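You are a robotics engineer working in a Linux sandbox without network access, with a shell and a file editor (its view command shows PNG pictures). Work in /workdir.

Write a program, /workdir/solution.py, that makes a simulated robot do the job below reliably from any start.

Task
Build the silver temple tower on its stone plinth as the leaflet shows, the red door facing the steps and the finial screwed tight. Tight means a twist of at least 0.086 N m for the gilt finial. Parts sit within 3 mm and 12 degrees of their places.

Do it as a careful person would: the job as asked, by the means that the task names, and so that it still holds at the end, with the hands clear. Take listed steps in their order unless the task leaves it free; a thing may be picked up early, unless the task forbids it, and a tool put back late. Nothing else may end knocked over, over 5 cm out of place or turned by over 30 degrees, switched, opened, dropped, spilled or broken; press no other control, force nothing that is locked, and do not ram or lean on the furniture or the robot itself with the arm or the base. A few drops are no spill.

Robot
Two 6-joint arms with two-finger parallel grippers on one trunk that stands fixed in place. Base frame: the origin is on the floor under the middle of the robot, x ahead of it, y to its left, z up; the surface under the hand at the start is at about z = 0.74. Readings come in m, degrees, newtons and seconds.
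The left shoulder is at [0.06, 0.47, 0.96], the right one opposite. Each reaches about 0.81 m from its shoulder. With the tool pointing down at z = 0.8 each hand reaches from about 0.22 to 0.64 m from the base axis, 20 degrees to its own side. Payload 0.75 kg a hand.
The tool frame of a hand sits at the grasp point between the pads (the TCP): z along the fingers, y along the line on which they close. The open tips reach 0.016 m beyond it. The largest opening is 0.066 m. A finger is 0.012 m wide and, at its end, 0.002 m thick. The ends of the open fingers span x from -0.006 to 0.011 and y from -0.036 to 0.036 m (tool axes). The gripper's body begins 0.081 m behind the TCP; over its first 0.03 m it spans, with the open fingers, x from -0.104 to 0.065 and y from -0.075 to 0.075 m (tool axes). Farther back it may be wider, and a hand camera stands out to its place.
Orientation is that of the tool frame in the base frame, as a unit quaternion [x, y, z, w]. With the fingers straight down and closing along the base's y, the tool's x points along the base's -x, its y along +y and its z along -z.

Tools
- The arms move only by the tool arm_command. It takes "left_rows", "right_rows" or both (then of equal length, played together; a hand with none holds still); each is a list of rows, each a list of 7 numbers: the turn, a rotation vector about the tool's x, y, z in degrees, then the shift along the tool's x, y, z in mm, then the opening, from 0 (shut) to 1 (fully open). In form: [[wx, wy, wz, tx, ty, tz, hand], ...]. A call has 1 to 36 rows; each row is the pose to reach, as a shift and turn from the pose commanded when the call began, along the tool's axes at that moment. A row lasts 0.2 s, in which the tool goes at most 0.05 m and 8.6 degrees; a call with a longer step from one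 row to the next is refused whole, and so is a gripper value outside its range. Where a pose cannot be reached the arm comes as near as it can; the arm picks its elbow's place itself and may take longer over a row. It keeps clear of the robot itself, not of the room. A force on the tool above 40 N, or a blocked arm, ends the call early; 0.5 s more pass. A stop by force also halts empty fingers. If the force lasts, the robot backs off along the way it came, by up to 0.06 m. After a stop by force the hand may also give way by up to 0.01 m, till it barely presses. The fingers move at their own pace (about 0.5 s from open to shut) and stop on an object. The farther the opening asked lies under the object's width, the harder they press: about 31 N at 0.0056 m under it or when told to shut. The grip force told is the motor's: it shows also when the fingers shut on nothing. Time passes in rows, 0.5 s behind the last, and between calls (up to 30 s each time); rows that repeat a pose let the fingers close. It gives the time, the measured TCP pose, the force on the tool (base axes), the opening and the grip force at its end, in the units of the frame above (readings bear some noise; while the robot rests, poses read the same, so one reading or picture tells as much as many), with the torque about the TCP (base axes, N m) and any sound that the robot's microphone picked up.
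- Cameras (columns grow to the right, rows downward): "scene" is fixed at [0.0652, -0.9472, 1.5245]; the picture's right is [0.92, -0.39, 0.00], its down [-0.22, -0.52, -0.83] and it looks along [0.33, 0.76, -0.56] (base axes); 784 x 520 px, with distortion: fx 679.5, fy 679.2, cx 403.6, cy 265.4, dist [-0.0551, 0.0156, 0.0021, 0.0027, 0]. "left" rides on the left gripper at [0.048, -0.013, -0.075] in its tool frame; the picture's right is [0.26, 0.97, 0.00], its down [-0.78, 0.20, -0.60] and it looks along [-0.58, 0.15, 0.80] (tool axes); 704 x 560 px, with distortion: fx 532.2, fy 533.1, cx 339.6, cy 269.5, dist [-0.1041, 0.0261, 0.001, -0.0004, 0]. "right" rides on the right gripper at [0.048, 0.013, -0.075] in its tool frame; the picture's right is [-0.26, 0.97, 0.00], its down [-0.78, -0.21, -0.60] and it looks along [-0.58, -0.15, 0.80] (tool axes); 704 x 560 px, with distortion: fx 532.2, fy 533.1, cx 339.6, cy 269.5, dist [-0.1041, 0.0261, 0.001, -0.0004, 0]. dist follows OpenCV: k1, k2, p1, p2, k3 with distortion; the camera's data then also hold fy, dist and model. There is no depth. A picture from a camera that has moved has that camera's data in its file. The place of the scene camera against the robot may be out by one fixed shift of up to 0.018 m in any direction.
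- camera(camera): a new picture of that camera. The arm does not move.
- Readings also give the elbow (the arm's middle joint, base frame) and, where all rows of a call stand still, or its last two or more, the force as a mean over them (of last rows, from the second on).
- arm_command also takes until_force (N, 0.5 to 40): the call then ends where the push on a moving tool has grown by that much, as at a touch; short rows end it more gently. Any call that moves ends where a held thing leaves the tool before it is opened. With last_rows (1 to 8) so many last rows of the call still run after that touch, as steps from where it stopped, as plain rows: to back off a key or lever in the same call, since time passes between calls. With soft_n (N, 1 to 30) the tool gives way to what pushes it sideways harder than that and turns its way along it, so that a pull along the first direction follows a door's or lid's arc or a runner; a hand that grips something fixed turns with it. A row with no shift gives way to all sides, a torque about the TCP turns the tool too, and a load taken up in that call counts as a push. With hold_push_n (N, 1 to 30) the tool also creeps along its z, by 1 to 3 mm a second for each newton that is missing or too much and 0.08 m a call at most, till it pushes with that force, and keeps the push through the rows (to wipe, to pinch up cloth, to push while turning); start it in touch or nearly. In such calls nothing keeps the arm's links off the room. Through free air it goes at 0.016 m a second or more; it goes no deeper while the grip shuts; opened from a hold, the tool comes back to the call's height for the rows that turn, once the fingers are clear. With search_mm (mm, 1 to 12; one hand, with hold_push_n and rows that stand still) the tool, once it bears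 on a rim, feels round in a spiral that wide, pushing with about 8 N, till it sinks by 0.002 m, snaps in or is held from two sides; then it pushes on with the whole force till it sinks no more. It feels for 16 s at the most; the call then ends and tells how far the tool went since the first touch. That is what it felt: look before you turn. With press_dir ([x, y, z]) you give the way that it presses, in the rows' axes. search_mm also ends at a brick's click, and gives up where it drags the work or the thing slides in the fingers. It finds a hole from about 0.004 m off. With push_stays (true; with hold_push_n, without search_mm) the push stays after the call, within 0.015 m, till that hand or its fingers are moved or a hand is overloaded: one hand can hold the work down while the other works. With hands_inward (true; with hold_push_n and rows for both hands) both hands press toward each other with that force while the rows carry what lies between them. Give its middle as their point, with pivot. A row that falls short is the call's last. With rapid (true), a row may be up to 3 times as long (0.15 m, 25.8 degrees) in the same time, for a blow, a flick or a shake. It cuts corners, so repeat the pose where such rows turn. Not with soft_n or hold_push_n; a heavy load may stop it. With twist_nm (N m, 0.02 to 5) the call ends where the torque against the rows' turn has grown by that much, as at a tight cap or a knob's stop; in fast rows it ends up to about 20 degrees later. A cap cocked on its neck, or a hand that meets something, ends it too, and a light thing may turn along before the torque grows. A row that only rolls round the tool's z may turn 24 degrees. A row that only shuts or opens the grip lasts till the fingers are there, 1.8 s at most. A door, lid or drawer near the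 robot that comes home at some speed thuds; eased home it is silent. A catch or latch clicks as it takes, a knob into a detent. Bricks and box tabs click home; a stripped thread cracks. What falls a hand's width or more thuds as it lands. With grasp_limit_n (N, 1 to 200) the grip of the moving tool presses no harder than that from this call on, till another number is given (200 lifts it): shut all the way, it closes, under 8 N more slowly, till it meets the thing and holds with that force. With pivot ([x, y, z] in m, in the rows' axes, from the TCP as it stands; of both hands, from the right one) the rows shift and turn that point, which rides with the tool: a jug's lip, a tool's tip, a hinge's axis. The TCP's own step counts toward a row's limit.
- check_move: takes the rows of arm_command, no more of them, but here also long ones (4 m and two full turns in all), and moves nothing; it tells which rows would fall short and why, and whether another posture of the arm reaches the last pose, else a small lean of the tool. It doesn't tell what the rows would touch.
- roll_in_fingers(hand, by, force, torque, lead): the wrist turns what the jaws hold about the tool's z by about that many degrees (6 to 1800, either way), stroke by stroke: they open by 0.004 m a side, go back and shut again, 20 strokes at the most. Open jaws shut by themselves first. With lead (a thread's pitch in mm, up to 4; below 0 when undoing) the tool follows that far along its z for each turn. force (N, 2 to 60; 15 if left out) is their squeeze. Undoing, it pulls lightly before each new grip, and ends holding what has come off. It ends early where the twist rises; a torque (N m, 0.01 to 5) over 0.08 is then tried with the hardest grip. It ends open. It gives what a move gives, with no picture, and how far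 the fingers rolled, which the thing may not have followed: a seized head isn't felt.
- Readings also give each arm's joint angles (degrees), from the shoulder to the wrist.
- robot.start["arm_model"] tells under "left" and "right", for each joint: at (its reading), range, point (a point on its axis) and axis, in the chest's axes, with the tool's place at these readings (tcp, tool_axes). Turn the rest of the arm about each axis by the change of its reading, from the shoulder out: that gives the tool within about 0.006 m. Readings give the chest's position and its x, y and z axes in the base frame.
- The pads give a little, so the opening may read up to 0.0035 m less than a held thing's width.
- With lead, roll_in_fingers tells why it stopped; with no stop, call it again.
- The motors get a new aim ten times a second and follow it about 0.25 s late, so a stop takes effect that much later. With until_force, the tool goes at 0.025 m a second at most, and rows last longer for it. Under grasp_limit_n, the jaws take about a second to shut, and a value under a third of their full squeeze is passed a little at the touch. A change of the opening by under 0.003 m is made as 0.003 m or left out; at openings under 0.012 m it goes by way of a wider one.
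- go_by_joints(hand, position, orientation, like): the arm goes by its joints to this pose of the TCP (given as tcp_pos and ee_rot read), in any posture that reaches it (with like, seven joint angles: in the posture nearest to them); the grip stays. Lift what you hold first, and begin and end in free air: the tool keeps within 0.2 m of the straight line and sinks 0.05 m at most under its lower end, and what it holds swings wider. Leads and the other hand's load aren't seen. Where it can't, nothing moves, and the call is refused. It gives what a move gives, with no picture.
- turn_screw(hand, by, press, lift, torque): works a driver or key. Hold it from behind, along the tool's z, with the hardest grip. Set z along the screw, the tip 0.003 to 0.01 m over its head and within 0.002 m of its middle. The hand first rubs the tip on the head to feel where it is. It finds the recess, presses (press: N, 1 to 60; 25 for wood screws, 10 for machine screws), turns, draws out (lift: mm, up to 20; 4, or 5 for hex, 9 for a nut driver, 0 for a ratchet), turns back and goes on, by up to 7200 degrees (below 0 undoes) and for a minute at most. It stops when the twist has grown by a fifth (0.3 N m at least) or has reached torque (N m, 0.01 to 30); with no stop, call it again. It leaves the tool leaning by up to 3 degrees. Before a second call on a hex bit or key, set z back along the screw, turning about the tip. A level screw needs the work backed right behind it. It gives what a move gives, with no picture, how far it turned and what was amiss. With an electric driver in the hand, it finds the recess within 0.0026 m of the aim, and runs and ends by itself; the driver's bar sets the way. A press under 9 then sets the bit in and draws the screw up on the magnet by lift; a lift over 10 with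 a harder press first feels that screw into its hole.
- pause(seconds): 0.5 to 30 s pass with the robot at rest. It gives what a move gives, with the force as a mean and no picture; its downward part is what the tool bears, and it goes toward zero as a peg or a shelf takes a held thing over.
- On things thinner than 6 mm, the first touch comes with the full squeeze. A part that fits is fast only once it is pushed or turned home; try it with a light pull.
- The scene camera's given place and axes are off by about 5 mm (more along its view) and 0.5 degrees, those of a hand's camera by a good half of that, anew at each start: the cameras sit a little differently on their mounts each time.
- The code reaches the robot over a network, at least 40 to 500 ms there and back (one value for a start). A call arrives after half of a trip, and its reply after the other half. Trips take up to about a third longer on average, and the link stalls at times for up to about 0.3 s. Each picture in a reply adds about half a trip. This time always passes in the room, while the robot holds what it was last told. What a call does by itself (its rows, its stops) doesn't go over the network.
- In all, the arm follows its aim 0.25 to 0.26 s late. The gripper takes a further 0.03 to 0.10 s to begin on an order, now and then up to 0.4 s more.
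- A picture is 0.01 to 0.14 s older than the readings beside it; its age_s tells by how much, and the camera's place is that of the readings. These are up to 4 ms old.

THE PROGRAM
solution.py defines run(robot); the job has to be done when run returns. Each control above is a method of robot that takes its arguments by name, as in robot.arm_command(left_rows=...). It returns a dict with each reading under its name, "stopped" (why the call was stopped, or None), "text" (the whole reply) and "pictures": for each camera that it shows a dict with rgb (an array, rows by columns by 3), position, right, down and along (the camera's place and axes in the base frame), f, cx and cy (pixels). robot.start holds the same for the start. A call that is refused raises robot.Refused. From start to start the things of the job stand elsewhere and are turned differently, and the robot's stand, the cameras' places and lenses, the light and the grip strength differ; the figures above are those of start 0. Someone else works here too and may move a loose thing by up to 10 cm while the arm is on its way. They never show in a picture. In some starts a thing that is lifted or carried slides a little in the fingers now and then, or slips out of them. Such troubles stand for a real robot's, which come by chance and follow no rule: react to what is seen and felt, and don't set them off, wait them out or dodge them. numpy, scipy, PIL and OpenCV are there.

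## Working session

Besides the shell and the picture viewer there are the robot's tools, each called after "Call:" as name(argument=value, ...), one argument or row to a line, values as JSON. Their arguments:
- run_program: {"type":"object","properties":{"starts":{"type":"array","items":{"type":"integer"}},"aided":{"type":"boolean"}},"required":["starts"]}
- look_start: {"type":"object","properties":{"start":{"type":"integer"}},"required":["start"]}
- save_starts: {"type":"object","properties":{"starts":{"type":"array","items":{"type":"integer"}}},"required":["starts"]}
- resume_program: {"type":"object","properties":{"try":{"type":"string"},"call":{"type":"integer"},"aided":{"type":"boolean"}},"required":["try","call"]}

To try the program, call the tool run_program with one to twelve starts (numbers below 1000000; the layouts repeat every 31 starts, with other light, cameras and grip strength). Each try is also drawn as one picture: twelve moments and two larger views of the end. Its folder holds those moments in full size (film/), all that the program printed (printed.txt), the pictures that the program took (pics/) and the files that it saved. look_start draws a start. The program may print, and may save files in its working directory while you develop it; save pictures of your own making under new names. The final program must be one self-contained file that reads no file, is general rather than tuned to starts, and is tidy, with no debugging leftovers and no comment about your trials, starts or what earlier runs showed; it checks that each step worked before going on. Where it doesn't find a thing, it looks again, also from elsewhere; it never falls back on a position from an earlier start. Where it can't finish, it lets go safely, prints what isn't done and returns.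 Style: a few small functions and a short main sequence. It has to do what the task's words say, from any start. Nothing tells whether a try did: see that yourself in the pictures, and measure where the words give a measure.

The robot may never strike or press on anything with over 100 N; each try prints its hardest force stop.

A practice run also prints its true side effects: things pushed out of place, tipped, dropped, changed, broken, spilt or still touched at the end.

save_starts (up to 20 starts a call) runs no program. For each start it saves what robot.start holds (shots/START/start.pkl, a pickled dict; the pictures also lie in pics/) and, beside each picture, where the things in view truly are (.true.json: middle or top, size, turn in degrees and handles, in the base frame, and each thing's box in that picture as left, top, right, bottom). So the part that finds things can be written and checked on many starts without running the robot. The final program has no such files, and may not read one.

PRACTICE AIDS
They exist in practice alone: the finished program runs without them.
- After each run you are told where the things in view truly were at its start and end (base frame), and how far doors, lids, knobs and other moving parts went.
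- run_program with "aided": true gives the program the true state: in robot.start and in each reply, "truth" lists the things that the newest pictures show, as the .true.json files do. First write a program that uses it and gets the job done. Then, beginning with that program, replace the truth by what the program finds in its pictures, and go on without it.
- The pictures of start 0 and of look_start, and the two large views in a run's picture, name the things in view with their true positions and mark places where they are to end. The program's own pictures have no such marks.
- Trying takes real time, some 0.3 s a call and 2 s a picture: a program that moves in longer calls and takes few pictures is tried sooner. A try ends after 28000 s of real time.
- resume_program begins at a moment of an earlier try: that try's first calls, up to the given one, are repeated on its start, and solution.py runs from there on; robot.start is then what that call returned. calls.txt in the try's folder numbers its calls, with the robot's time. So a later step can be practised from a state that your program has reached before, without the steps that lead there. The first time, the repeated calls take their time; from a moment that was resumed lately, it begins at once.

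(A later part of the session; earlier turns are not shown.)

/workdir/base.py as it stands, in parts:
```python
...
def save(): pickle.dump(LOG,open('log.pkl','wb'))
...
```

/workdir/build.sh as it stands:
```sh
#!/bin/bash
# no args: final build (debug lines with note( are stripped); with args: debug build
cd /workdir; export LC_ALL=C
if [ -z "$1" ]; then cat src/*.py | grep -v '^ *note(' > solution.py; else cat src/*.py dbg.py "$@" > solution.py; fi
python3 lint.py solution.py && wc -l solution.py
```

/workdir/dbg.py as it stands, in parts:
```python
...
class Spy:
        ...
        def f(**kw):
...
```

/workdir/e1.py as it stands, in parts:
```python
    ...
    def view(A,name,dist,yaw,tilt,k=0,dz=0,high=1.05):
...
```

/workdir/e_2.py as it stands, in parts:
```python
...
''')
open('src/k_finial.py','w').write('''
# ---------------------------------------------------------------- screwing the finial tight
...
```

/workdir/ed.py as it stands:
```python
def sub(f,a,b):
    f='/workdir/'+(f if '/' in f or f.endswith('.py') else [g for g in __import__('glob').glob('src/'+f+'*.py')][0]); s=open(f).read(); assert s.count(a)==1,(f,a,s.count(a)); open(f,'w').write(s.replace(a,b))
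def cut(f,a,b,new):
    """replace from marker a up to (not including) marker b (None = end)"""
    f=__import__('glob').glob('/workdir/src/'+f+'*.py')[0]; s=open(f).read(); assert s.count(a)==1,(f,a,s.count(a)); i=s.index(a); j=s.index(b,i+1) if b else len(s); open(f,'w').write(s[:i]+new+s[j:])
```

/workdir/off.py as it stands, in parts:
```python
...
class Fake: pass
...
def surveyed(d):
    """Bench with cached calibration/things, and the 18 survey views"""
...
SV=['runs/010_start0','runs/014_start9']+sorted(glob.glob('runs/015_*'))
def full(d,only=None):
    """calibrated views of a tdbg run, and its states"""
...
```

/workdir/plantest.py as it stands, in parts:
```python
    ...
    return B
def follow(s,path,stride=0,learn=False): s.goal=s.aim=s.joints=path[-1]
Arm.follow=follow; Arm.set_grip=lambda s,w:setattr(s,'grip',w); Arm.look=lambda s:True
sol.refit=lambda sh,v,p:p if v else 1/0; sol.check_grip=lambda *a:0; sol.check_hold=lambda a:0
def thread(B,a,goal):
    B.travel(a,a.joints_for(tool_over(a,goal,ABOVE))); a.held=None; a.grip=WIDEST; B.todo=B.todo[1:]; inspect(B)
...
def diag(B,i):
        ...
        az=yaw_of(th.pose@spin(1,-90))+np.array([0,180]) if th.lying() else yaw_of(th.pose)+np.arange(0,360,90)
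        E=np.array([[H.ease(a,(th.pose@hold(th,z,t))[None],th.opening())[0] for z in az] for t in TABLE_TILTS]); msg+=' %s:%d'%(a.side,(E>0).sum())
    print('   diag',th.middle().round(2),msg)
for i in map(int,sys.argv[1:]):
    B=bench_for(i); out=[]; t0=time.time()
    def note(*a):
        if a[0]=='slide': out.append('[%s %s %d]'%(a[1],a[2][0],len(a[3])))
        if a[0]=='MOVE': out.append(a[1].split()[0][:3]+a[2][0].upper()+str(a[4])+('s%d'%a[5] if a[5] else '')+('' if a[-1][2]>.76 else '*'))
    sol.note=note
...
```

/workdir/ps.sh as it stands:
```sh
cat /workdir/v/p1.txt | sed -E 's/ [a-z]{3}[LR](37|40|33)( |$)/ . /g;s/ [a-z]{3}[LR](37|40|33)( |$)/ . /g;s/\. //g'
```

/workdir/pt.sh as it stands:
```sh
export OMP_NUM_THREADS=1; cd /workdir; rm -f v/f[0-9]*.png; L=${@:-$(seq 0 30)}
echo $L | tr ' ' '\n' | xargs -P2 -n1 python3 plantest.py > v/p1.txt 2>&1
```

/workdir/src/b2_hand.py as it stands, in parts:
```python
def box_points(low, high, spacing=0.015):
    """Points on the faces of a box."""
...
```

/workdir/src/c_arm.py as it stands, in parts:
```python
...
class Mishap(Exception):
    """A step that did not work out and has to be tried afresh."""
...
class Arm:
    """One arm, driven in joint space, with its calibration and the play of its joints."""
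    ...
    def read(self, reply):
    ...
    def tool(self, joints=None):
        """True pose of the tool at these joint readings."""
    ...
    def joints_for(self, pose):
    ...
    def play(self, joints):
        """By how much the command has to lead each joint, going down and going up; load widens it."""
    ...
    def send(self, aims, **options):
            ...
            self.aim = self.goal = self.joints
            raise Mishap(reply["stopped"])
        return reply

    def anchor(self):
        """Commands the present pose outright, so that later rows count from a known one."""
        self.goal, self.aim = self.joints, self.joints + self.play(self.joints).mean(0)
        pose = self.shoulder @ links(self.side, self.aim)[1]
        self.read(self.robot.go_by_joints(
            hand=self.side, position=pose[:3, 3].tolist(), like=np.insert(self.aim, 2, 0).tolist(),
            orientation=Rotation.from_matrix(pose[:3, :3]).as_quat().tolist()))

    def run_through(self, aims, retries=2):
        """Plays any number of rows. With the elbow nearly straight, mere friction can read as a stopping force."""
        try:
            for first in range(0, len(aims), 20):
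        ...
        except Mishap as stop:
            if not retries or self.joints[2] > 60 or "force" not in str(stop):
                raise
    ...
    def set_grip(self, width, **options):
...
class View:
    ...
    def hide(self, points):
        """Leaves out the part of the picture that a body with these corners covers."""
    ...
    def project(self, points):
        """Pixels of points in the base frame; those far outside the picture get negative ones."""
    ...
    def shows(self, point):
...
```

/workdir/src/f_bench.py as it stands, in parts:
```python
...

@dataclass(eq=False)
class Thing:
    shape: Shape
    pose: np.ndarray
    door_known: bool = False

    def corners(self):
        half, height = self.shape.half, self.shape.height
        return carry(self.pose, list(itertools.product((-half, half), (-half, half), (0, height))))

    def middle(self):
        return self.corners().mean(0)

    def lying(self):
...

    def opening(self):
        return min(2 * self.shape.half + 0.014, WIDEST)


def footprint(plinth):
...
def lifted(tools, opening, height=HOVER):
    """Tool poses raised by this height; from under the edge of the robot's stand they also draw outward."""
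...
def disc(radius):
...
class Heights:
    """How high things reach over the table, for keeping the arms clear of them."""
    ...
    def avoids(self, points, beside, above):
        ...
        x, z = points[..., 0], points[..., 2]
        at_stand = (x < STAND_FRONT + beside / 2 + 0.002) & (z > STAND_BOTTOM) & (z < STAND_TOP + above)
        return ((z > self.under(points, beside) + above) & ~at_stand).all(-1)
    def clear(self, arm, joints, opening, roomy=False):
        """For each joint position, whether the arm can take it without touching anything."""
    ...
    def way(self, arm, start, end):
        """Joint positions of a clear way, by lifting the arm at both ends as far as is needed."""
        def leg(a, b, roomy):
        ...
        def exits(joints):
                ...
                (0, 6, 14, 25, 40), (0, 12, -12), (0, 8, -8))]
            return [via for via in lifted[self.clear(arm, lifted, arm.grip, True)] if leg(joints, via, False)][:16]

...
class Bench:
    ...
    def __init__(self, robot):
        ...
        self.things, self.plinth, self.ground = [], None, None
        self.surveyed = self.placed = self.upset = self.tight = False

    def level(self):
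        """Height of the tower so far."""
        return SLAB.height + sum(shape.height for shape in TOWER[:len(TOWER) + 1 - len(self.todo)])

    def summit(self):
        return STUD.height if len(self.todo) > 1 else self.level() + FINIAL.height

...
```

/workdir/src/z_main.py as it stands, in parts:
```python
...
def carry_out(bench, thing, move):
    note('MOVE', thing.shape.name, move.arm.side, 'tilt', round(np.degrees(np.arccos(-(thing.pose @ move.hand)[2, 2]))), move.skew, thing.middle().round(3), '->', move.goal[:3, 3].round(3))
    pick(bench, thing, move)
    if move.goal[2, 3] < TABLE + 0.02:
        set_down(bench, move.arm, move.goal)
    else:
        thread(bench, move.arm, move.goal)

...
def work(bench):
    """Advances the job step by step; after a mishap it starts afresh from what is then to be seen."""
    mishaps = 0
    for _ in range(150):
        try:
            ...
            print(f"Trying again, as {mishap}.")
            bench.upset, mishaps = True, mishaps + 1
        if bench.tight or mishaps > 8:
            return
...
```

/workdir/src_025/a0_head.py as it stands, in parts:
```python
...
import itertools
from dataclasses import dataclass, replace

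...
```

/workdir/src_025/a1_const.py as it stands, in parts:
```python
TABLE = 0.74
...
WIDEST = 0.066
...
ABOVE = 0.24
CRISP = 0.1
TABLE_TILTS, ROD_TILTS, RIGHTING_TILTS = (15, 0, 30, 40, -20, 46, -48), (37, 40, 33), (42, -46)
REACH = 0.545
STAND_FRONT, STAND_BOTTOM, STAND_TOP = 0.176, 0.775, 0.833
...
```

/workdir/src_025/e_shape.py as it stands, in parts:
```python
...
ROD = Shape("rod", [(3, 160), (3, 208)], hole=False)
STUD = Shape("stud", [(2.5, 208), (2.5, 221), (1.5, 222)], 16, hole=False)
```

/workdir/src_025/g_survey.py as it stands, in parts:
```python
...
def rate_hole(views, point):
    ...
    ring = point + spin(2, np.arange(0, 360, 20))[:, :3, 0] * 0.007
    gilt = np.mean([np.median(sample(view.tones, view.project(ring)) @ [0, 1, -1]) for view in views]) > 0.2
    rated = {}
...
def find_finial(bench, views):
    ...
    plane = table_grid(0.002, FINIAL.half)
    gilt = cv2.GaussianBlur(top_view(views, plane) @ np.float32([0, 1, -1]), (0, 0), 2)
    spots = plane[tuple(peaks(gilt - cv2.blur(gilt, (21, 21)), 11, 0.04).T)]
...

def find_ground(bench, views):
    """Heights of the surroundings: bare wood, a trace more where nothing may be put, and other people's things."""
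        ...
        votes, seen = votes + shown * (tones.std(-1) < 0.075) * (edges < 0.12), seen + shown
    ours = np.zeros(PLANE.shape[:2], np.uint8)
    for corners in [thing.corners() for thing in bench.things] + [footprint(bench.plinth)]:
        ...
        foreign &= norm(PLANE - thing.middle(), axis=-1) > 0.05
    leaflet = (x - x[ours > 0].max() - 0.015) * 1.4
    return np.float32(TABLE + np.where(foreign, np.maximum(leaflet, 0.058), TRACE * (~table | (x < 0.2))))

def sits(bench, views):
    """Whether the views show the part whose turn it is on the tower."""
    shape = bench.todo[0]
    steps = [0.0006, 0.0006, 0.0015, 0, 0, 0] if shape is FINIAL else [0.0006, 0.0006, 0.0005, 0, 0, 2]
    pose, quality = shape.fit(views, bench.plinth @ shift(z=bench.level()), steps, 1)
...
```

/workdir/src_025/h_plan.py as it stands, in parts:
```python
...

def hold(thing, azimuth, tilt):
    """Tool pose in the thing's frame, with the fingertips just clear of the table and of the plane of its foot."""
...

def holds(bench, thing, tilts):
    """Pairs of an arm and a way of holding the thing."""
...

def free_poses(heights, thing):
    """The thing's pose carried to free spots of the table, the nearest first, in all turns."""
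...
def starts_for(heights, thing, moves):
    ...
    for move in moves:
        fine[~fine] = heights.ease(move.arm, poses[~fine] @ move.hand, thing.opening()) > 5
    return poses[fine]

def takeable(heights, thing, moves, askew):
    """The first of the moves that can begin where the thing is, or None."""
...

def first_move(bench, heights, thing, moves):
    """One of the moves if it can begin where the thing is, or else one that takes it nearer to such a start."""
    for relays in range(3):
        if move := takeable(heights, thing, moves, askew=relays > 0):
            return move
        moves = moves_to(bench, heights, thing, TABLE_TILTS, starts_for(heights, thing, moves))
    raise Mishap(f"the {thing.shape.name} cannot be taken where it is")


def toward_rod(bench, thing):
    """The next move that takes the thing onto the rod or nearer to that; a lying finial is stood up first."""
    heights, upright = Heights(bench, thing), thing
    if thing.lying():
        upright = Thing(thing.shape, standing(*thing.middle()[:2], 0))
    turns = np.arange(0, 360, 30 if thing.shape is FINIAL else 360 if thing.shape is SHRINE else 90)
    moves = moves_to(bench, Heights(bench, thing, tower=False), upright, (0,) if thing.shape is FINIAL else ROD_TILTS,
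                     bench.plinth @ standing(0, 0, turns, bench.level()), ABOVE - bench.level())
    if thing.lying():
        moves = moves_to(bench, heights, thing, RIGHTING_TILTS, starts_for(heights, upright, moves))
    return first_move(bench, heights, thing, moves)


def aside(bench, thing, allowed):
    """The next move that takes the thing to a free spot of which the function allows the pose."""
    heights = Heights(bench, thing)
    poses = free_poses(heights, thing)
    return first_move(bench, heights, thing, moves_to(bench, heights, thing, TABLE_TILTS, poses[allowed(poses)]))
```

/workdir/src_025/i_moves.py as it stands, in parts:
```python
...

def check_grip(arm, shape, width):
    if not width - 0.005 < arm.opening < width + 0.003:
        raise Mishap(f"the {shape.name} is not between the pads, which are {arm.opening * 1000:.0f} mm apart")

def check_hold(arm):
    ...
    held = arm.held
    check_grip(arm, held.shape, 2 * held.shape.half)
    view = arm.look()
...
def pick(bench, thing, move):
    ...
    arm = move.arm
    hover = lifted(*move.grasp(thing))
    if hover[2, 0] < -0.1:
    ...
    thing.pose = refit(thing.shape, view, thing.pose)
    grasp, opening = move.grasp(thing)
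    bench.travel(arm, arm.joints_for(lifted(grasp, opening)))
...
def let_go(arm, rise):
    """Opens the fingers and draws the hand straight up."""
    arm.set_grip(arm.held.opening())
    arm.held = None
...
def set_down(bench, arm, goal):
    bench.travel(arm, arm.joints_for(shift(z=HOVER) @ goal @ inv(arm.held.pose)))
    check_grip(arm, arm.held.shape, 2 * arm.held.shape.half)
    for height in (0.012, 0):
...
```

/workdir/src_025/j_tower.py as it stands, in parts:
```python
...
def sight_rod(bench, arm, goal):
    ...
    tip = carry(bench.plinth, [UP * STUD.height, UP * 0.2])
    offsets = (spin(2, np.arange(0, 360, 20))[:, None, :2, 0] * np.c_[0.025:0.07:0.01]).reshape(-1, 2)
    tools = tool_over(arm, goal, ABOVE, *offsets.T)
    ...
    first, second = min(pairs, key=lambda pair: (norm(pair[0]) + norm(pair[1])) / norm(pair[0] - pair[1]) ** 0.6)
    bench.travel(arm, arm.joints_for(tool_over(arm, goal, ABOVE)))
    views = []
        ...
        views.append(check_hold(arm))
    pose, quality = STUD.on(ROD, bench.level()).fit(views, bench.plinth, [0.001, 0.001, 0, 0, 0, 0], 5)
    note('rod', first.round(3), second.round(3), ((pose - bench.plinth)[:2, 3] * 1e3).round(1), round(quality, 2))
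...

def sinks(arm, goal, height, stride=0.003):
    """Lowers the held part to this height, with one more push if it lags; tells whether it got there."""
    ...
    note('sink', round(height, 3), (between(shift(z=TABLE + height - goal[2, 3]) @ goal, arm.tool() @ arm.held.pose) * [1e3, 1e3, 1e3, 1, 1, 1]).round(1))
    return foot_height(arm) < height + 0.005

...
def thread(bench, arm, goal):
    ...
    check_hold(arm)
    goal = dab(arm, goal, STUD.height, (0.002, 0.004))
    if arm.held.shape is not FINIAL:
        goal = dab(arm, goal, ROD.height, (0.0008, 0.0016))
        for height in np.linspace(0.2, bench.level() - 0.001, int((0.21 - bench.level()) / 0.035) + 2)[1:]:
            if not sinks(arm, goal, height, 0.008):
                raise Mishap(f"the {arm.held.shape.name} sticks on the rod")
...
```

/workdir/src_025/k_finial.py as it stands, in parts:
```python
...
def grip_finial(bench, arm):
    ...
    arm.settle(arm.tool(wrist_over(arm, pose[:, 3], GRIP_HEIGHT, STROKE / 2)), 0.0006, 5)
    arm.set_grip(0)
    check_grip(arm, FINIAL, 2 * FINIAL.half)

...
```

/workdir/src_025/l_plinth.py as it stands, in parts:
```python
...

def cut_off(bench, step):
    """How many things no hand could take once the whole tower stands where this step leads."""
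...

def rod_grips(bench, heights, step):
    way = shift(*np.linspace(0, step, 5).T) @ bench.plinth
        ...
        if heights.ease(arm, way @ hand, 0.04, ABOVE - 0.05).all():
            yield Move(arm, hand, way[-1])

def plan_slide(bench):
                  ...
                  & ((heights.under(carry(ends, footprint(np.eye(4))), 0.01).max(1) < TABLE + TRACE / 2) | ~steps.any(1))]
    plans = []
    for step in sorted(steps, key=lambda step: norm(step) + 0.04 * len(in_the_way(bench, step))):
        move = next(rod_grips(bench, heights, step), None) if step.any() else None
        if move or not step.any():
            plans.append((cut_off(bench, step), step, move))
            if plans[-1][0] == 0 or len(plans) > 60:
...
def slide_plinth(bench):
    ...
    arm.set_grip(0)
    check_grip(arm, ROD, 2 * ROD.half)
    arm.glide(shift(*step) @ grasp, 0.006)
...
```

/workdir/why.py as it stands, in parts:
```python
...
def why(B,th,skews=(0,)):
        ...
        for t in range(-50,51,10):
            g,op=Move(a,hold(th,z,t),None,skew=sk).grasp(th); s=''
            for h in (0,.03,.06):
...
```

View /workdir/v/a.png

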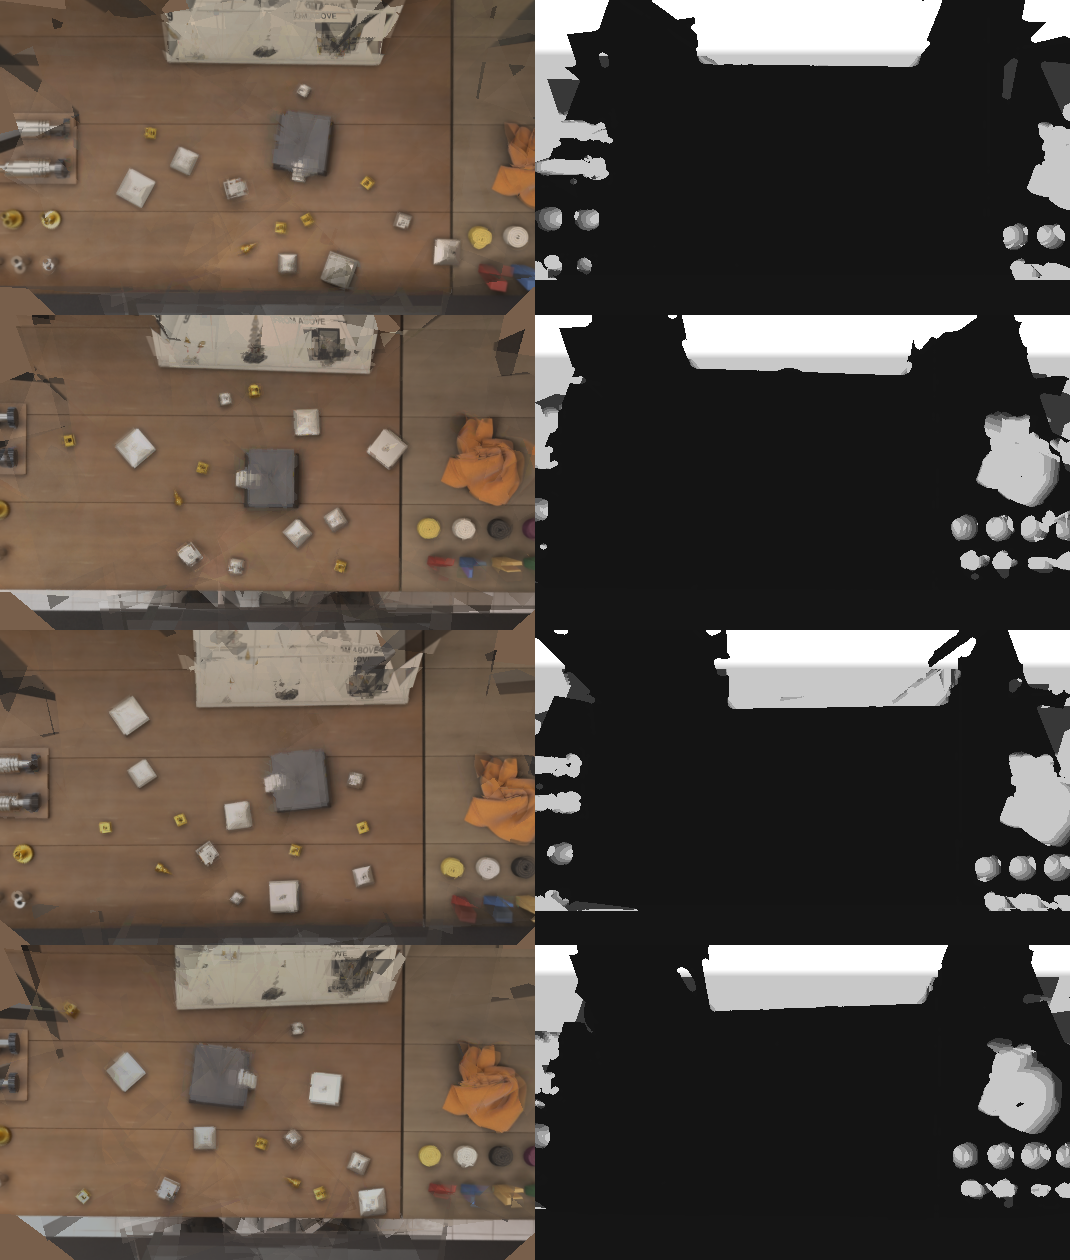

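```bash
cd /workdir; cat > /tmp/e.py <<'E'
from ed import *
cut('g_survey','def find_ground','    ours = np.zeros','''def shows_wood(view, height):
    """Where the view shows bare wood behind the plane at this height, and where it shows that plane at all."""
    tones, shown = against_wood(view, PLANE + UP * height)
    tones, shown = cv2.medianBlur(tones, 5), cv2.erode(shown.astype(np.uint8), disc(0.006))
    edges = cv2.morphologyEx(tones.mean(-1), cv2.MORPH_GRADIENT, np.ones((3, 3)))
    return shown * (tones.std(-1) < 0.075) * (edges < 0.12), shown


def find_ground(bench, views):
    """Heights of the surroundings: bare wood, a trace more where nothing may be put, and other people's things."""
    votes, seen = np.sum([shows_wood(view, 0) for view in views], 0)
''')
sub('g_survey','''    leaflet = (x - x[ours > 0].max() - 0.015) * 1.4
    return np.float32(TABLE + np.where(foreign, np.maximum(leaflet, 0.058), TRACE * (~table | (x < 0.2))))''',
'''    tall = np.full(x.shape, 0.022)
    for height in (0.022, 0.034, 0.046):
        tall[~np.any([cv2.erode(shows_wood(view, height)[0], disc(0.002)) for view in views], 0)] = height + 0.012
    leaflet = (x - x[ours > 0].max() - 0.015) * 1.4
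    tall = np.where(leaflet > 0, np.maximum(leaflet, 0.058), tall)
    return np.float32(TABLE + np.where(foreign, tall, TRACE * (~table | (x < 0.2))))''')
sub('g_survey','''    """Whether the views show the part whose turn it is on the tower."""
    shape = bench.todo[0]
''','''    """Whether the views show the part whose turn it is on the tower; the shrine room shows by hiding the gilt rod."""
    shape = bench.todo[0]
    if shape is SHRINE:
        rod = carry(bench.plinth @ shift(z=bench.level()), box_points((-0.004, -0.004, 0.003), (0.004, 0.004, 0.009), 0.002))
        gilt = [np.percentile(sample(view.tones, view.project(rod)) @ GILT, 80) for view in views if view.shows(rod).all()]
        note('sits shrine', np.round(gilt, 2), round(np.median(gilt or [1]), 2))
        return np.median(gilt or [1]) < 0.19
''')
sub('g_survey',"view.project(ring)) @ [0, 1, -1])","view.project(ring)) @ GILT)")
sub('g_survey',"top_view(views, plane) @ np.float32([0, 1, -1])","top_view(views, plane) @ GILT")
sub('a1','CRISP = 0.1\n','CRISP = 0.1\nGILT = np.float32([0, 1, -1])\n')
sub('a1','TABLE_TILTS, ROD','FINE_TILTS = sorted(range(-51, 49, 3), key=abs)\nTABLE_TILTS, ROD')
sub('a1','REACH = 0.545','REACH = 0.53')
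sub('f_bench','STAND_FRONT + beside / 2 + 0.002','STAND_FRONT + beside + 0.002')
cut('h_plan','@dataclass\nclass Move','def hold(','''@dataclass
class Move:
    """A way to carry a thing: the arm, the tool's pose in the thing's frame, and the pose the thing is to get."""
    arm: Arm
    hand: np.ndarray
    opening: float
    askew: bool = False
    goal: np.ndarray = None
    ease: float = 12


''')
cut('h_plan','def holds(','def free_poses','''def holds(bench, thing, tilts, skews=(0,), room=0.014):
    """The ways of holding the thing, with so much room between the open pads, as moves without a goal."""
    if thing.lying():
        azimuths = yaw_of(thing.pose @ spin(1, -90)) + np.array([0, 180])
    else:
        azimuths = yaw_of(thing.pose) + np.arange(0, 360, 30 if thing.shape.round else 90)
    widths = [2 * thing.shape.half * abs(spin(2, skew)[0, :2]).sum() for skew in skews]
    return [Move(arm, hold(thing, azimuth + skew, tilt), min(width + room, WIDEST), skew != 0)
            for skew, width in zip(skews, widths) if width < WIDEST - 0.007
            for tilt in tilts for azimuth in azimuths for arm in bench.arms]


def takeable(heights, thing, moves):
    """Those of the moves that can begin where the thing is, the easy ones first."""
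    ease = [min(heights.ease(move.arm, thing.pose @ move.hand, move.opening)[0], move.ease, 6) for move in moves]
    return [moves[k] for k in np.argsort(np.negative(ease), kind="stable") if ease[k]]


def grasps(bench, heights, thing):
    """The ways of taking the thing where it is: the usual ones or else ever more awkward ones."""
    for tilts, skews, room in [(TABLE_TILTS, [0], 0.014), (FINE_TILTS, [0], 0.01)] + [
            (FINE_TILTS, [skew, -skew], 0.01) for skew in (9, 18, 27, 36)]:
        if moves := takeable(heights, thing, holds(bench, thing, tilts, skews, room)):
            return moves
    return []


def toward(heights, moves, goals, rise=HOVER):
    """Each of the moves that reaches one of the goals, led to the first goal that it reaches with ease."""
    for move in moves:
        for some in np.array_split(goals, len(goals) // 300 + 1):
            ease = heights.ease(move.arm, some @ move.hand, move.opening, rise)
            if ease.any():
                yield replace(move, goal=some[ease.argmax()], ease=ease.max())
                break


''')
sub('h_plan','poses[~fine] @ move.hand, thing.opening())','poses[~fine] @ move.hand, move.opening)')
cut('h_plan','def takeable(heights, thing, moves, askew)',None,'''def first_move(bench, heights, thing, moves):
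    """One of the moves if it can begin where the thing is, or else one that takes it nearer to such a start."""
    for move in takeable(heights, thing, bench.varied(moves)):
        return move
    firsts = bench.varied(grasps(bench, heights, thing))
    for _ in range(2 if firsts else 0):
        starts = starts_for(heights, thing, moves)
        for move in toward(heights, firsts, starts):
            return move
        moves = list(toward(heights, holds(bench, thing, TABLE_TILTS), starts))
    raise Mishap(f"the {thing.shape.name} cannot be taken where it is")


def toward_rod(bench, thing):
    """The next move that takes the thing onto the rod or nearer to that; a lying finial is stood up first."""
    heights, upright = Heights(bench, thing), thing
    if thing.lying():
        upright = Thing(thing.shape, standing(*thing.middle()[:2], 0))
    turns = np.arange(0, 360, 30 if thing.shape is FINIAL else 360 if thing.shape is SHRINE else 90)
    moves = list(toward(Heights(bench, thing, tower=False), holds(bench, upright, (0,) if thing.shape is FINIAL else ROD_TILTS),
                        bench.plinth @ standing(0, 0, turns, bench.level()), ABOVE - bench.level()))
    moves = [move for move in moves if move.ease > 7] or moves
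    if thing.lying():
        moves = list(toward(heights, holds(bench, thing, RIGHTING_TILTS), starts_for(heights, upright, moves)))
    return first_move(bench, heights, thing, moves)


def aside(bench, thing, allowed):
    """The next move that takes the thing to a free spot of which the function allows the pose."""
    heights = Heights(bench, thing)
    poses = free_poses(heights, thing)
    return first_move(bench, heights, thing, list(toward(heights, holds(bench, thing, TABLE_TILTS), poses[allowed(poses)])))

''')
sub('f_bench','''        self.surveyed = self.placed = self.upset = self.tight = False
''','''        self.surveyed = self.placed = self.upset = self.tight = False
        self.mishaps = []

    def varied(self, choices):
        """The choices in their order, or in another one for each mishap at the present stage."""
        count = self.mishaps.count(len(self.todo))
        return [choices[k] for k in np.random.default_rng(count).permutation(len(choices))] if count else choices
''')
sub('z_main','''    mishaps = 0
''','')
sub('z_main','''            bench.upset, mishaps = True, mishaps + 1
        if bench.tight or mishaps > 8:''','''            bench.upset = True
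            bench.mishaps.append(len(bench.todo))
        if bench.tight or bench.mishaps.count(len(bench.todo)) > 6:''')
sub('z_main',"round(np.degrees(np.arccos(-(thing.pose @ move.hand)[2, 2]))), move.skew,","round(np.degrees(np.arcsin(np.clip((thing.pose @ move.hand)[2, 0], -1, 1)))), int(move.askew),")
sub('z_main',"""        set_down(bench, move.arm, move.goal)
""","""        set_down(bench, move.arm, move.goal)
        bench.surveyed = not move.askew
""")
cut('l_plinth','def cut_off','def rod_grips','''def cut_off(bench, step, ways):
    """How many things could be taken in none of their ways once the whole tower stands where this step leads."""
    future = copy.copy(bench)
    future.plinth, future.todo = shift(*step) @ bench.plinth, [FINIAL]
    heights, moved = Heights(future, *bench.things), in_the_way(bench, step)
    return sum(not any(takeable(heights, thing, [move]) for move in moves)
               for thing, moves in ways.items() if moves and thing not in moved)


''')
sub('l_plinth','yield Move(arm, hand, way[-1])','yield Move(arm, hand, 0.04)')
sub('l_plinth','    plans = []\n','    plans, ways = [], {thing: grasps(bench, heights, thing) for thing in bench.things}\n')
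sub('l_plinth','cut_off(bench, step), step','cut_off(bench, step, ways), step')
sub('i_moves','''def check_grip(arm, shape, width):
    if not width - 0.005 < arm.opening < width + 0.003:
        raise Mishap(f"the {shape.name} is not between the pads, which are {arm.opening * 1000:.0f} mm apart")''',
'''def check_grip(arm, shape, askew=False):
    if not 2 * shape.half - 0.005 < arm.opening < 2 * shape.half * (1.42 if askew else 1) + 0.003:
        raise Mishap(f"the {shape.name} is not between the pads, which are {arm.opening * 1000:.0f} mm apart")''')
sub('i_moves','check_grip(arm, held.shape, 2 * held.shape.half)','check_grip(arm, held.shape)')
sub('i_moves','hover = lifted(*move.grasp(thing))','hover = lifted(thing.pose @ move.hand, move.opening)')
sub('i_moves','grasp, opening = move.grasp(thing)','grasp, opening = thing.pose @ move.hand, move.opening')
sub('i_moves','''    arm.set_grip(0)
    check_grip(arm, thing.shape, 2 * thing.shape.half)''','''    if norm(between(grasp, arm.tool())[:3]) > 0.005:
        raise Mishap(f"the hand does not get to the {thing.shape.name}")
    arm.set_grip(0)
    check_grip(arm, thing.shape, move.askew)''')
sub('i_moves','check_grip(arm, arm.held.shape, 2 * arm.held.shape.half)','check_grip(arm, arm.held.shape, askew=True)')
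sub('i_moves','arm.set_grip(arm.held.opening())','arm.set_grip(min(arm.opening + 0.016, WIDEST))')
sub('f_bench','''
    def opening(self):
        return min(2 * self.shape.half + 0.014, WIDEST)
''','')
s=open('src/k_finial.py').read().replace('check_grip(arm, FINIAL, 2 * FINIAL.half)','check_grip(arm, FINIAL)'); open('src/k_finial.py','w').write(s)
sub('l_plinth','check_grip(arm, ROD, 2 * ROD.half)','check_grip(arm, ROD)')
s=open('plantest.py').read()
s=s.replace("sol.check_grip=lambda *a:0","sol.check_grip=lambda *a,**k:0").replace("th.opening())[0]",".05)[0]").replace("('s%d'%a[5] if a[5] else '')","('s' if a[5] else '')")
s=s.replace("def thread(B,a,goal):","sol.survey=lambda B:setattr(B,'surveyed',True); Arm.opening=.03\ndef thread(B,a,goal):")
s=s.replace("s.goal=s.aim=s.joints=path[-1]","s.goal=s.aim=s.joints=path[-1]; s.opening=.03")
open('plantest.py','w').write(s)
sub('why.py',"g,op=Move(a,hold(th,z,t),None,skew=sk).grasp(th)","g,op=th.pose@hold(th,z+sk,t),min(2*th.shape.half*abs(spin(2,sk)[0,:2]).sum()+.01,WIDEST)")
E
python3 /tmp/e.py; cat > g2.py <<'E'
"""recompute ground/N.npy from the logged surveys"""
from off import *
K={k.name:k for k in TOWER+[FINIAL]}
D=sorted(glob.glob('runs/025_*')+glob.glob('runs/026_*')+['runs/018_start28'])
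for d in (D if sys.argv[1]=='a' else SV):
    i=int(d.split('start')[1])%31
    if d in SV: B,vs=surveyed(d); B.things+=[Thing(FINIAL,standing(*t['centre'][:2],t['yaw'],TABLE+.009)@spin(1,90)@shift(z=-.018)) for t in B.T if t['name']=='gilt finial']
    else:
        arms,V,L,S=full(d,range(60)); vs=list(V.values())[:18]; s=S[min(k for k in S if S[k]['bench']['ground'] is not None)]
        B=Fake(); B.things=[Thing(K[n],p) for n,p,_ in s['things']]; B.plinth=s['bench']['plinth']
    np.save('ground/%d.npy'%i,find_ground(B,vs))
E
export OMP_NUM_THREADS=1; (python3 g2.py b; sleep 1) & python3 g2.py a; wait; bash pt.sh; bash ps.sh
```

```text
0 8s relays 3 [[-0.04  0.04] r 0] spaL15* finR15* finR42* finL0
1 9s relays 2 [[-0.02  0.05] r 0] spaL15* finL42* finL0
2 9s relays 3 [[0.01 0.02] l 0] shrL15* finR15* finR42* finL0
3 12s relays 6 [[-0.06 -0.02] r 1] medR15* [[-0.06 -0.02] r 0] shrL15* medR15* spaL15* finL15* finL42* finR0
5 7s relays 2 [[-0.1   0.02] l 0] shrL46* finR42* finL0
4 11s relays 7 [[-0.08 -0.06] r 0] widL15* spaL15* medL15* spaL15* spaL15* croR15* finL42* finR0
6 9s relays 4 [[0  0.04] l 1] spaL15* [[0  0.04] l 0] shrL-20* widL15* finL-46* finL0
7 15s relays 10 [[-0.05 -0.02] r 1] widR15* [[-0.05 -0.02] r 0] terL15* shrL15* widL15* spaL15* medL-51s* spaL15* narL15* croL15* finL42* finR0
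8 7s relays 3 shrL40* widR0* finL42* finR0
10 10s relays 3 [[-0.04  0.02] l 0] shrL15* finR-36s* finR42* finR0
9 13s relays 6 widR15* spaL15* medL15* narR15* finL-18s* finR42* finL0
   diag [0.52 0.2  0.75]  left:15 right:0
12 4s relays 3 [[-0.08  0.01] l 0] terR15* shrL15* spaL0* FAIL Mishap('no clear way for the left arm')
11 14s relays 7 [[-0.1   0.12] l 3] shrL15* [[-0.1   0.12] l 2] widL15* [[-0.1   0.12] l 1] narL15* [[-0.1   0.12] l 0] terR15* shrL15* finL15* finL42* finL0
13 11s relays 7 [[-0.01  0.04] l 0] terR15* widR15* medL15* narR15* spaR15* croR40* finL42* finL0
15 8s relays 2 [[-0.01  0.04] l 0] spaL15* finL-46* finL0
14 15s relays 5 [[-0.05  0.05] l 1] medL15* [[-0.05  0.05] l 0] shrL15* spaL36s* narL0* finL42* finL0
16 14s relays 8 [[-0.08  0.12] l 1] narL15* [[-0.08  0.12] l 0] terR15* shrR15* medR15* spaR-20* narR15* spaR15* finL42* finL0
17 12s relays 2 [[-0.09  0.06] l 0] spaR-48s* finL42* finR0
19 11s relays 5 [[-0.02 -0.04] l 1] narR15* [[-0.02 -0.04] l 0] shrL15* narR15* finL15* finL42* finR0
18 15s relays 7 [[-0.05 -0.02] l 1] spaR15* [[-0.05 -0.02] l 0] shrL15* widR-3* spaL0* narL15* finL15* finL42* finR0
20 11s relays 6 [[0  0.02] l 0] terR15* narR15* narR15* croR15* finL30* finL42* finL0
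21 17s relays 5 [[-0.06 -0.09] l 1] narR15* [[-0.06 -0.09] l 0] spaL0* widR-20* narL-51s* finL-46* finR0
22 15s relays 6 [[-0.05  0.01] l 0] shrR15* spaL15* spaL-20* narR-51s* finR15* finR42* finL0
23 13s relays 3 [[-0.01 -0.02] r 0] spaR-51s* finR15* finR42* finR0
   diag [0.47 0.18 0.75]  left:18 right:0
24 8s relays 2 [[0.04 0.04] l 1] narR-20* [[0.04 0.04] l 0] shrL15* FAIL Mishap('no clear way for the left arm')
25 15s relays 10 [[-0.04  0.11] l 1] widL15* [[-0.04  0.11] l 0] terR15* shrL15* widR15* spaR30* narR15* spaR15* croR15* finL15* finL-46* finL0
26 13s relays 7 [[-0.02  0.11] l 0] terR15* shrR15* widR15* narR15* narR15* croR-51s* finL42* finL0
28 7s relays 2 [[-0.01  0.01] l 0] shrL15* finR42* finL0
27 15s relays 11 [[-0.16 -0.09] r 1] widR15* [[-0.16 -0.09] r 0] shrL-20* widL15* spaR15* medL15* spaL15* narL15* spaL15* narL15* finR30* finR42* finR0
29 11s relays 3 [[-0.04  0.09] r 1] medL15* [[-0.04  0.09] r 0] shrL15* finR42* finL0
30 13s relays 4 [[-0.1   0.01] l 2] widL15* [[-0.1   0.01] l 1] narL15* [[-0.1   0.01] l 0] finR15* finL42* finL0
```

```bash
cd /workdir; cat > /tmp/w.py <<'E'
import sys
src=open('/workdir/plantest.py').read().replace("for i in map(int,sys.argv[1:]):","""_way=Heights.way
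def way(H,arm,start,end):
    try: return _way(H,arm,start,end)
    except Mishap:
        import traceback; print([f.name for f in traceback.extract_stack()[-5:]])
        for q in(start,end):
            t=arm.tool(q); l=q+[[w,-a,b,0,0,0] for a,b,w in itertools.product((0,6,14,25,40),(0,12,-12),(0,8,-8))]; c=H.clear(arm,l,arm.grip,True)
            print(q.round(),t[:3,3].round(3),t[:3,2].round(2),'clear',H.clear(arm,q[None],arm.grip),c.sum(),sum(H.clear(arm,np.linspace(q,v,20)[1:],arm.grip).all() for v in l[c]),arm.grip,B.plinth[:2,3])
        raise
Heights.way=way
for i in (12,24):""")
exec(src)
E
python3 /tmp/w.py
```

```text
['next_part', 'carry_out', 'pick', 'travel', 'way']
[65. 41. 75. -0. 64. 65.] [0.273 0.005 0.818] [ 0.  0. -1.] clear [ True] 36 36 0.066 [0.406  0.0914]
[17. 41. 83. 45. 56. 76.] [0.519 0.206 0.817] [-0.05 -0.6  -0.8 ] clear [ True] 41 41 0.066 [0.406  0.0914]
   diag [0.52 0.2  0.75]  left:15 right:0
12 5s relays 3 [[-0.08  0.01] l 0] terR15* terL37 shrL15* shrL37 widL37 spaL0* spaL37 FAIL Mishap('no clear way for the left arm')
['next_part', 'carry_out', 'pick', 'travel', 'way']
[ 78.  32.  63. -48. 100. -74.] [0.299 0.048 1.025] [ 0.66  0.38 -0.64] clear [ True] 44 44 0.066 [0.3865 0.0732]
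[20. 38. 91. 46. 57. 69.] [0.468 0.192 0.817] [-0.15 -0.58 -0.8 ] clear [ True] 41 41 0.066 [0.3865 0.0732]
   diag [0.47 0.18 0.75]  left:18 right:0
24 8s relays 2 [[0.04 0.04] l 1] narR-20* [[0.04 0.04] l 0] terR37 shrL15* shrL37 widL37 FAIL Mishap('no clear way for the left arm')
```

```bash
cd /workdir; grep -n -B3 -A1 "no clear" runs/025_start125/notes.txt | cut -c1-150; python3 - <<'E'
from ed import *
sub('f_bench','if leg(joints, via, False)][:16]','if leg(joints, via, False)]')
from why import *
B=restore('runs/025_start125',516); H=Heights(B)
for a in B.arms:
    print(a.side,a.goal.round(),a.tool()[:3,3],H.clear(a,a.goal[None],.066),B.plinth[:2,3],B.level())
    try: print(H.way(a,a.goal,REST))
    except Mishap as e: print(e)
th=min([t for t in B.things if t.shape is B.todo[0]],key=lambda t:norm(t.middle()-B.plinth[:3,3])); m=toward_rod(B,th); print(H.way(m.arm,m.arm.goal,m.arm.joints_for(lifted(th.pose@m.hand,m.opening))))
E
```

```text
132- 516 refit plinth [-0.6 -0.2  0.   0.   0.   0.1] 0.48
133- 516 sits spacer [ 1.2  0.6 -0.2  0.   0.  -0.9] 0.52
134- 516 MOVE medium roof left tilt 37 0 [0.476 0.184 0.748] -> [0.39  0.049 0.868]
135: 516 Trying again, as no clear way for the left arm.
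136- 567 plinth [(array([-0.0025, -0.0025]), array([0.392, 0.052]), np.float64(0.61)), (array([-0.013,  0.004]), array([0.156, 0.404]), np.float64(-0.
left [ 79.  41.  49. -51. 103. -79.] [0.3022 0.0202 1.0254] [ True] [0.3902 0.0486] 0.128
[array([ 79.4845,  40.5255,  48.9246, -50.8956, 103.1251, -78.7844]), array([  5., -35., 110.,   0.,  80.,   0.]), array([  5., -35., 110.,   0.,  80.,   0.])]
right [  5. -35. 110.   0.  80.   0.] [ 0.3086 -0.4418  1.1368] [ True] [0.3902 0.0486] 0.128
[array([  5., -35., 110.,   0.,  80.,   0.]), array([  5., -35., 110.,   0.,  80.,   0.]), array([  5., -35., 110.,   0.,  80.,   0.])]
[array([ 79.4845,  34.5255,  48.9246, -50.8956, 103.1251, -78.7844]), array([ 23.5432,   6.6284, 102.5179,  53.5721,  35.8458,  79.973 ]), array([ 23.5432,  31.6284, 102.5179,  53.5721,  35.8458,  79.973 ])]
```

```bash
cd /workdir; for s in 125 127 129 130 132 133 135 136; do echo "== $s"; awk '/MOVE finial/{n=NR} {l[NR]=$0} END{for(i=n;i<=NR;i++) print l[i]}' runs/025_start$s/notes.txt | grep -v "call\|plinth\|turned" | awk '/finial on stud/{c++; if(c>1) next} {print}' | grep "held\|rod\|sink\|sits\|stud\|at grasp" | sed -E 's/ +/ /g' | head -12 | cut -c1-70 | tr '\n' '|'; echo; done
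```

```text
== 125
 849 at grasp [ 0.3 -0.2 0.6 -0.1 -0.1 0.3]| 852 held [-0.5 -0.7 0. -0. 1.5 -0. ] 0.9| 855 held [-0. 0. 0. -0. 0. -0.] 0.93| 857 held [-0. -0. -0. -0. -0. -0.] 0.87| 857 rod [0.004 0.025] [-0.013 -0.022] [-0.8 0.3] 1.12| 865 held [ 0. 0. 0. 0. 0. -0.] 0.99| 873 sink 0.214 [ 0.5 -0.6 0.6 -0.3 -0.3 -0.2]| 878 sits finial [-0.9 0.9 2.1 0. 0. 0. ] 0.75| 891 finial on stud [ 0.5 -0.4 3.8] 0.77 [-0.0006 -0.0006 0.0132]|
== 127
 644 at grasp [-0.8 0.4 -0.2 -0.2 -0.2 -0.1]| 647 held [-0.4 0.6 0. -0.4 0. -0. ] 0.95| 651 held [-0.1 0. 0. -0. 0. 0. ] 0.78| 653 held [ 0. 0. -0. -0. -0. -0.] 0.72| 653 rod [-0.023 0.009] [ 0.023 -0.009] [ 0.3 -0.3] 1.19| 658 held [ 0. 0. 0. -0. -0. -0.] 0.81| 667 sink 0.214 [ 0.8 2.8 0.7 0.7 -0.9 0.3]| 674 sits finial [-0.2 -0.4 3.1 0. 0. 0. ] 0.97| 688 finial on stud [0.2 0.3 4.1] 0.54 [ 0.0011 -0.0002 0.013 ]|
== 129
 786 at grasp [ 0.7 -0.3 -0. 0.1 -0.1 0.1]| 789 held [-1.1 0.6 0. 0. 0.9 -0. ] 0.93| 793 held [ 0.2 -0. 0. -0. -0.2 -0. ] 0.76| 795 held [ 0. -0. 0. 0. -0.1 -0. ] 0.72| 795 rod [0.013 0.022] [-0.022 0.039] [-3.6 0.8] 0.61| 799 held [-0.1 0. 0. -0. 0.2 -0. ] 0.82| 808 sink 0.214 [-0.2 1.3 -0.3 0.6 0.3 0. ]| 813 sits finial [ 2.3 0.5 -5.7 0. 0. 0. ] -0.12| 864 sits finial [ 2.3 0.6 -5.7 0. 0. -0. ] -0.27| 916 sits finial [ 2.1 0.4 -5.7 0. 0. -0. ] -0.29| 968 sits finial [ 2.3 -0.1 -5.7 0. 0. 0. ] -0.28|1020 sits finial [ 1.7 2.3 -5.7 0. 0. 0. ] -0.26|
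== 130
 746 at grasp [-0.6 -0.2 0.8 -0. -0.2 -0.1]| 749 held [-0.2 0.3 0. -0. 0.4 0. ] 1.07| 754 held [-0.1 -0.1 0. -0. -0.4 0. ] 0.85| 756 held [ 0. -0. -0. 0. 0. -0.] 0.75| 756 rod [0.004 0.025] [-0.013 -0.022] [-0. 0.3] 1.06| 764 held [ 0. 0. 0. -0. 0. 0.] 0.88| 769 sink 0.214 [-1. 0.1 0.9 0.1 -0.2 -0.3]| 774 sits finial [ 0.4 -0.1 3.3 0. 0. -0. ] 0.91| 788 finial on stud [ 0.1 -0. 3.9] 0.78 [-0.0004 -0.0005 0.0137]|
== 132
 721 at grasp [-0.2 0.3 0.8 -0.1 0.2 0.3]| 724 held [-1.4 -1.1 0. -0. -0. 0. ] 0.92| 727 held [-0.1 0. 0. 0.4 -0. 0. ] 0.94| 729 held [-0. 0. -0. 0. 0. 0.] 0.93| 729 rod [-0.019 0.016] [ 0.023 -0.009] [-0.3 0.2] 0.94| 737 held [ 0. 0. 0. -0. -0. -0.] 0.93| 745 sink 0.214 [ 0. -0.7 0.6 0.1 0. -0.1]| 750 sits finial [-0.8 1.2 1.7 0. 0. 0. ] 1.1| 763 finial on stud [0.1 2.3 3.7] 0.59 [0.0023 0.0025 0.0146]|
== 133
1107 at grasp [-0.6 -0.1 0.2 -0. -0. 0.3]|1110 held [ 1.1 0.4 0. -0. -0.4 -0. ] 0.63|1113 held [ 0.1 -0. 0. 0. -0.1 0. ] 0.65|1115 held [ 0. 0. -0. -0. 0. -0.] 0.58|1115 rod [0.025 0. ] [-0.025 0. ] [-0.2 0.5] 0.91|1121 held [ 0. 0. -0. -0. 0. -0.] 0.68|1129 sink 0.214 [ 0.4 0.6 1.3 -0.2 0. -0.1]|1135 sits finial [ 1. 0.6 2.9 0. 0. -0. ] 0.89|1149 finial on stud [ 0.1 -0.2 4.2] 0.84 [-0.0005 0.0001 0.0142]|
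== 135
 789 at grasp [ 0.5 0.4 -0. -0. 0.1 -0.3]| 792 held [-1.2 -0.2 0. -0. 0.9 -0. ] 0.8| 795 held [-0.1 0.1 0. -0. 0.6 0. ] 0.65| 797 held [-0.1 0. 0. 0. 0.4 0. ] 0.62| 797 rod [-0.023 0.009] [ 0.013 -0.022] [-0. -1.7] 1.09| 803 held [ 0.1 -0. 0. 0. -0.1 -0. ] 0.7| 811 sink 0.214 [-0.3 0.4 1.8 0.1 -0.1 -0. ]| 816 sits finial [-0.8 0.6 3.6 0. 0. 0. ] 0.76| 830 finial on stud [0.3 0.1 4.3] 0.89 [-0.0005 0.0005 0.0187]|
== 136
 647 at grasp [ 0.6 0.6 -0.5 -0.3 0.1 -0.5]| 650 held [-0.4 -0. 0. 0. 0.4 -0. ] 0.83| 654 held [ 0. -0. 0. -0. -0.1 -0. ] 0.82| 656 held [-0.2 0.1 0. 0. 0.9 0. ] 0.87| 656 rod [0.023 0.009] [-0.025 0. ] [-0.3 0.2] 0.8| 664 held [-0. -0. 0. -0. -0. 0.] 0.95| 672 sink 0.214 [ 0.5 0.4 2.2 0.4 -0.5 0.2]| 678 sits finial [-0.5 -1.1 4.1 0. 0. -0. ] 0.72| 692 finial on stud [-1.3 -1.1 4.1] 0.75 [ 0.0011 -0.0008 0.018 ]|
```

```bash
cd /workdir; cat > /tmp/e.py <<'E'
from ed import *
sub('c_arm','''            raise Mishap(reply["stopped"])
        return reply
''','''            raise Mishap(reply["stopped"])
        if "out of reach" in reply["text"]:
            self.anchor()
        return reply
''')
cut('c_arm','    def anchor','    def run_through','''    def anchor(self):
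        """Commands the present pose outright, if the robot allows it, so that later rows count from a known one."""
        self.goal, aim = self.joints, self.joints + self.play(self.joints).mean(0)
        pose = self.shoulder @ links(self.side, aim)[1]
        with suppress(self.robot.Refused):
            self.read(self.robot.go_by_joints(
                hand=self.side, position=pose[:3, 3].tolist(), like=np.insert(aim, 2, 0).tolist(),
                orientation=Rotation.from_matrix(pose[:3, :3]).as_quat().tolist()))
            self.aim = aim

''')
sub('c_arm','retries=2','retries=3')
sub('c_arm','self.joints[2] > 60','self.joints[2] > 65')
sub('a0','from dataclasses','from contextlib import suppress\nfrom dataclasses')
sub('e_shape','STUD = Shape','CAP = Shape("crown block in its place", [(11, 201), (11, 208.5), (8, 211)], hole=False)\nSTUD = Shape')
cut('j_tower','    offsets = (spin(2, np.arange(0, 360, 20))','    bench.travel(arm, arm.joints_for(tool_over(arm, goal, ABOVE)))','''    offsets = (spin(2, np.arange(0, 360, 20))[:, None, :2, 0] * np.c_[0.025:0.1:0.01]).reshape(-1, 2)
    tools = tool_over(arm, goal, ABOVE, *offsets.T)
    joints = arm.joints_for(tools)
    shown = sample(room, view.project(carry(arm.tool(view.joints) @ inv(tools), tip))).min(1) > 0.9
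    costs = norm(offsets, axis=1) + 0.006 * np.clip(7 - leeway(joints), 0, 7)
    pairs = list(itertools.combinations(np.flatnonzero(shown & Heights(bench).clear(arm, joints, arm.opening)), 2))
    if not pairs:
        raise Mishap("the rod cannot be seen past the part")
    first, second = offsets[list(min(pairs, key=lambda pair: (
        costs[list(pair)].sum() / norm(offsets[pair[0]] - offsets[pair[1]]) ** 0.6)))]
''')
sub('j_tower','''    pose, quality = STUD.on(ROD, bench.level()).fit(''','''    end = STUD.on(CAP, 0.205) if arm.held.shape is FINIAL else STUD.on(ROD, bench.level())
    pose, quality = end.fit(''')
sub('j_tower','''    goal = dab(arm, goal, STUD.height, (0.002, 0.004))
''','''    before, goal = arm.held.pose, dab(arm, goal, STUD.height, (0.002, 0.004))
    check_hold(arm)
    if norm(between(before, arm.held.pose) / [0.003, 0.003, 0.006, 6, 6, 6]) > 1:
        raise Mishap(f"the {arm.held.shape.name} has been pushed back in the fingers")
    arm.held.pose = before
''')
sub('j_tower','''def sinks(arm, goal, height, stride=0.003):''','''def sinks(arm, goal, height, stride=0.003, slack=0.005):''')
sub('j_tower','return foot_height(arm) < height + 0.005','return foot_height(arm) < height + slack')
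sub('j_tower','if not sinks(arm, goal, height, 0.008):','if not sinks(arm, goal, height, 0.008, 0.008):')
E
python3 /tmp/e.py; ./build.sh tdbg.py; bash pt.sh 12 24; bash ps.sh; python3 - <<'E'
from off import *
for s,cs in ((129,(793,795)),(125,(855,857)),(127,(651,653)),(133,(1113,1115)),(135,(795,797)),(136,(654,656))):
    arms,V,L,S=full('runs/025_start%d'%s,cs); k=max(x for x in S if x<cs[0]); P=S[k]['bench']['plinth']; vs=[V[c] for c in cs]
    for v in vs: v.hide(carry(v.arm.tool(v.joints),box_points((-.009,-.009,-.02),(.009,.009,.016),1)))
    for sh in (STUD.on(ROD,.211),STUD.on(CAP,.205)):
        p,q=sh.fit(vs,P,[.001,.001,0,0,0,0],5); print(s,((p-P)[:2,3]*1e3).round(1),round(q,2),end=' | ')
    print()
E
```

```text
UNDEFINED resumed in run 1421
1424 solution.py
12 11s relays 7 [[-0.08  0.01] l 0] terR15* shrL15* spaL0* widR15* narL0* croR15* finL42* finL0
24 16s relays 7 [[0.04 0.04] l 1] narR-20* [[0.04 0.04] l 0] shrL15* widR-18* spaR30* medL15* spaL15* finL42* finL0
129 [-3.   0.5] 0.89 | 129 [-0.4  0.3] 0.6 | 
125 [-0.3  0.3] 0.97 | 125 [-1.1  0.7] 0.68 | 
127 [ 0.3 -0.3] 1.19 | 127 [ 0.8 -0.4] 0.52 | 
133 [-0.2  0.5] 0.89 | 133 [0.  0.3] 0.57 | 
135 [-0.  -1.7] 1.09 | 135 [-0.1 -1.3] 0.79 | 
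136 [-0.3  0.2] 0.8 | 136 [-0.3 -0.4] 0.56 | 
```

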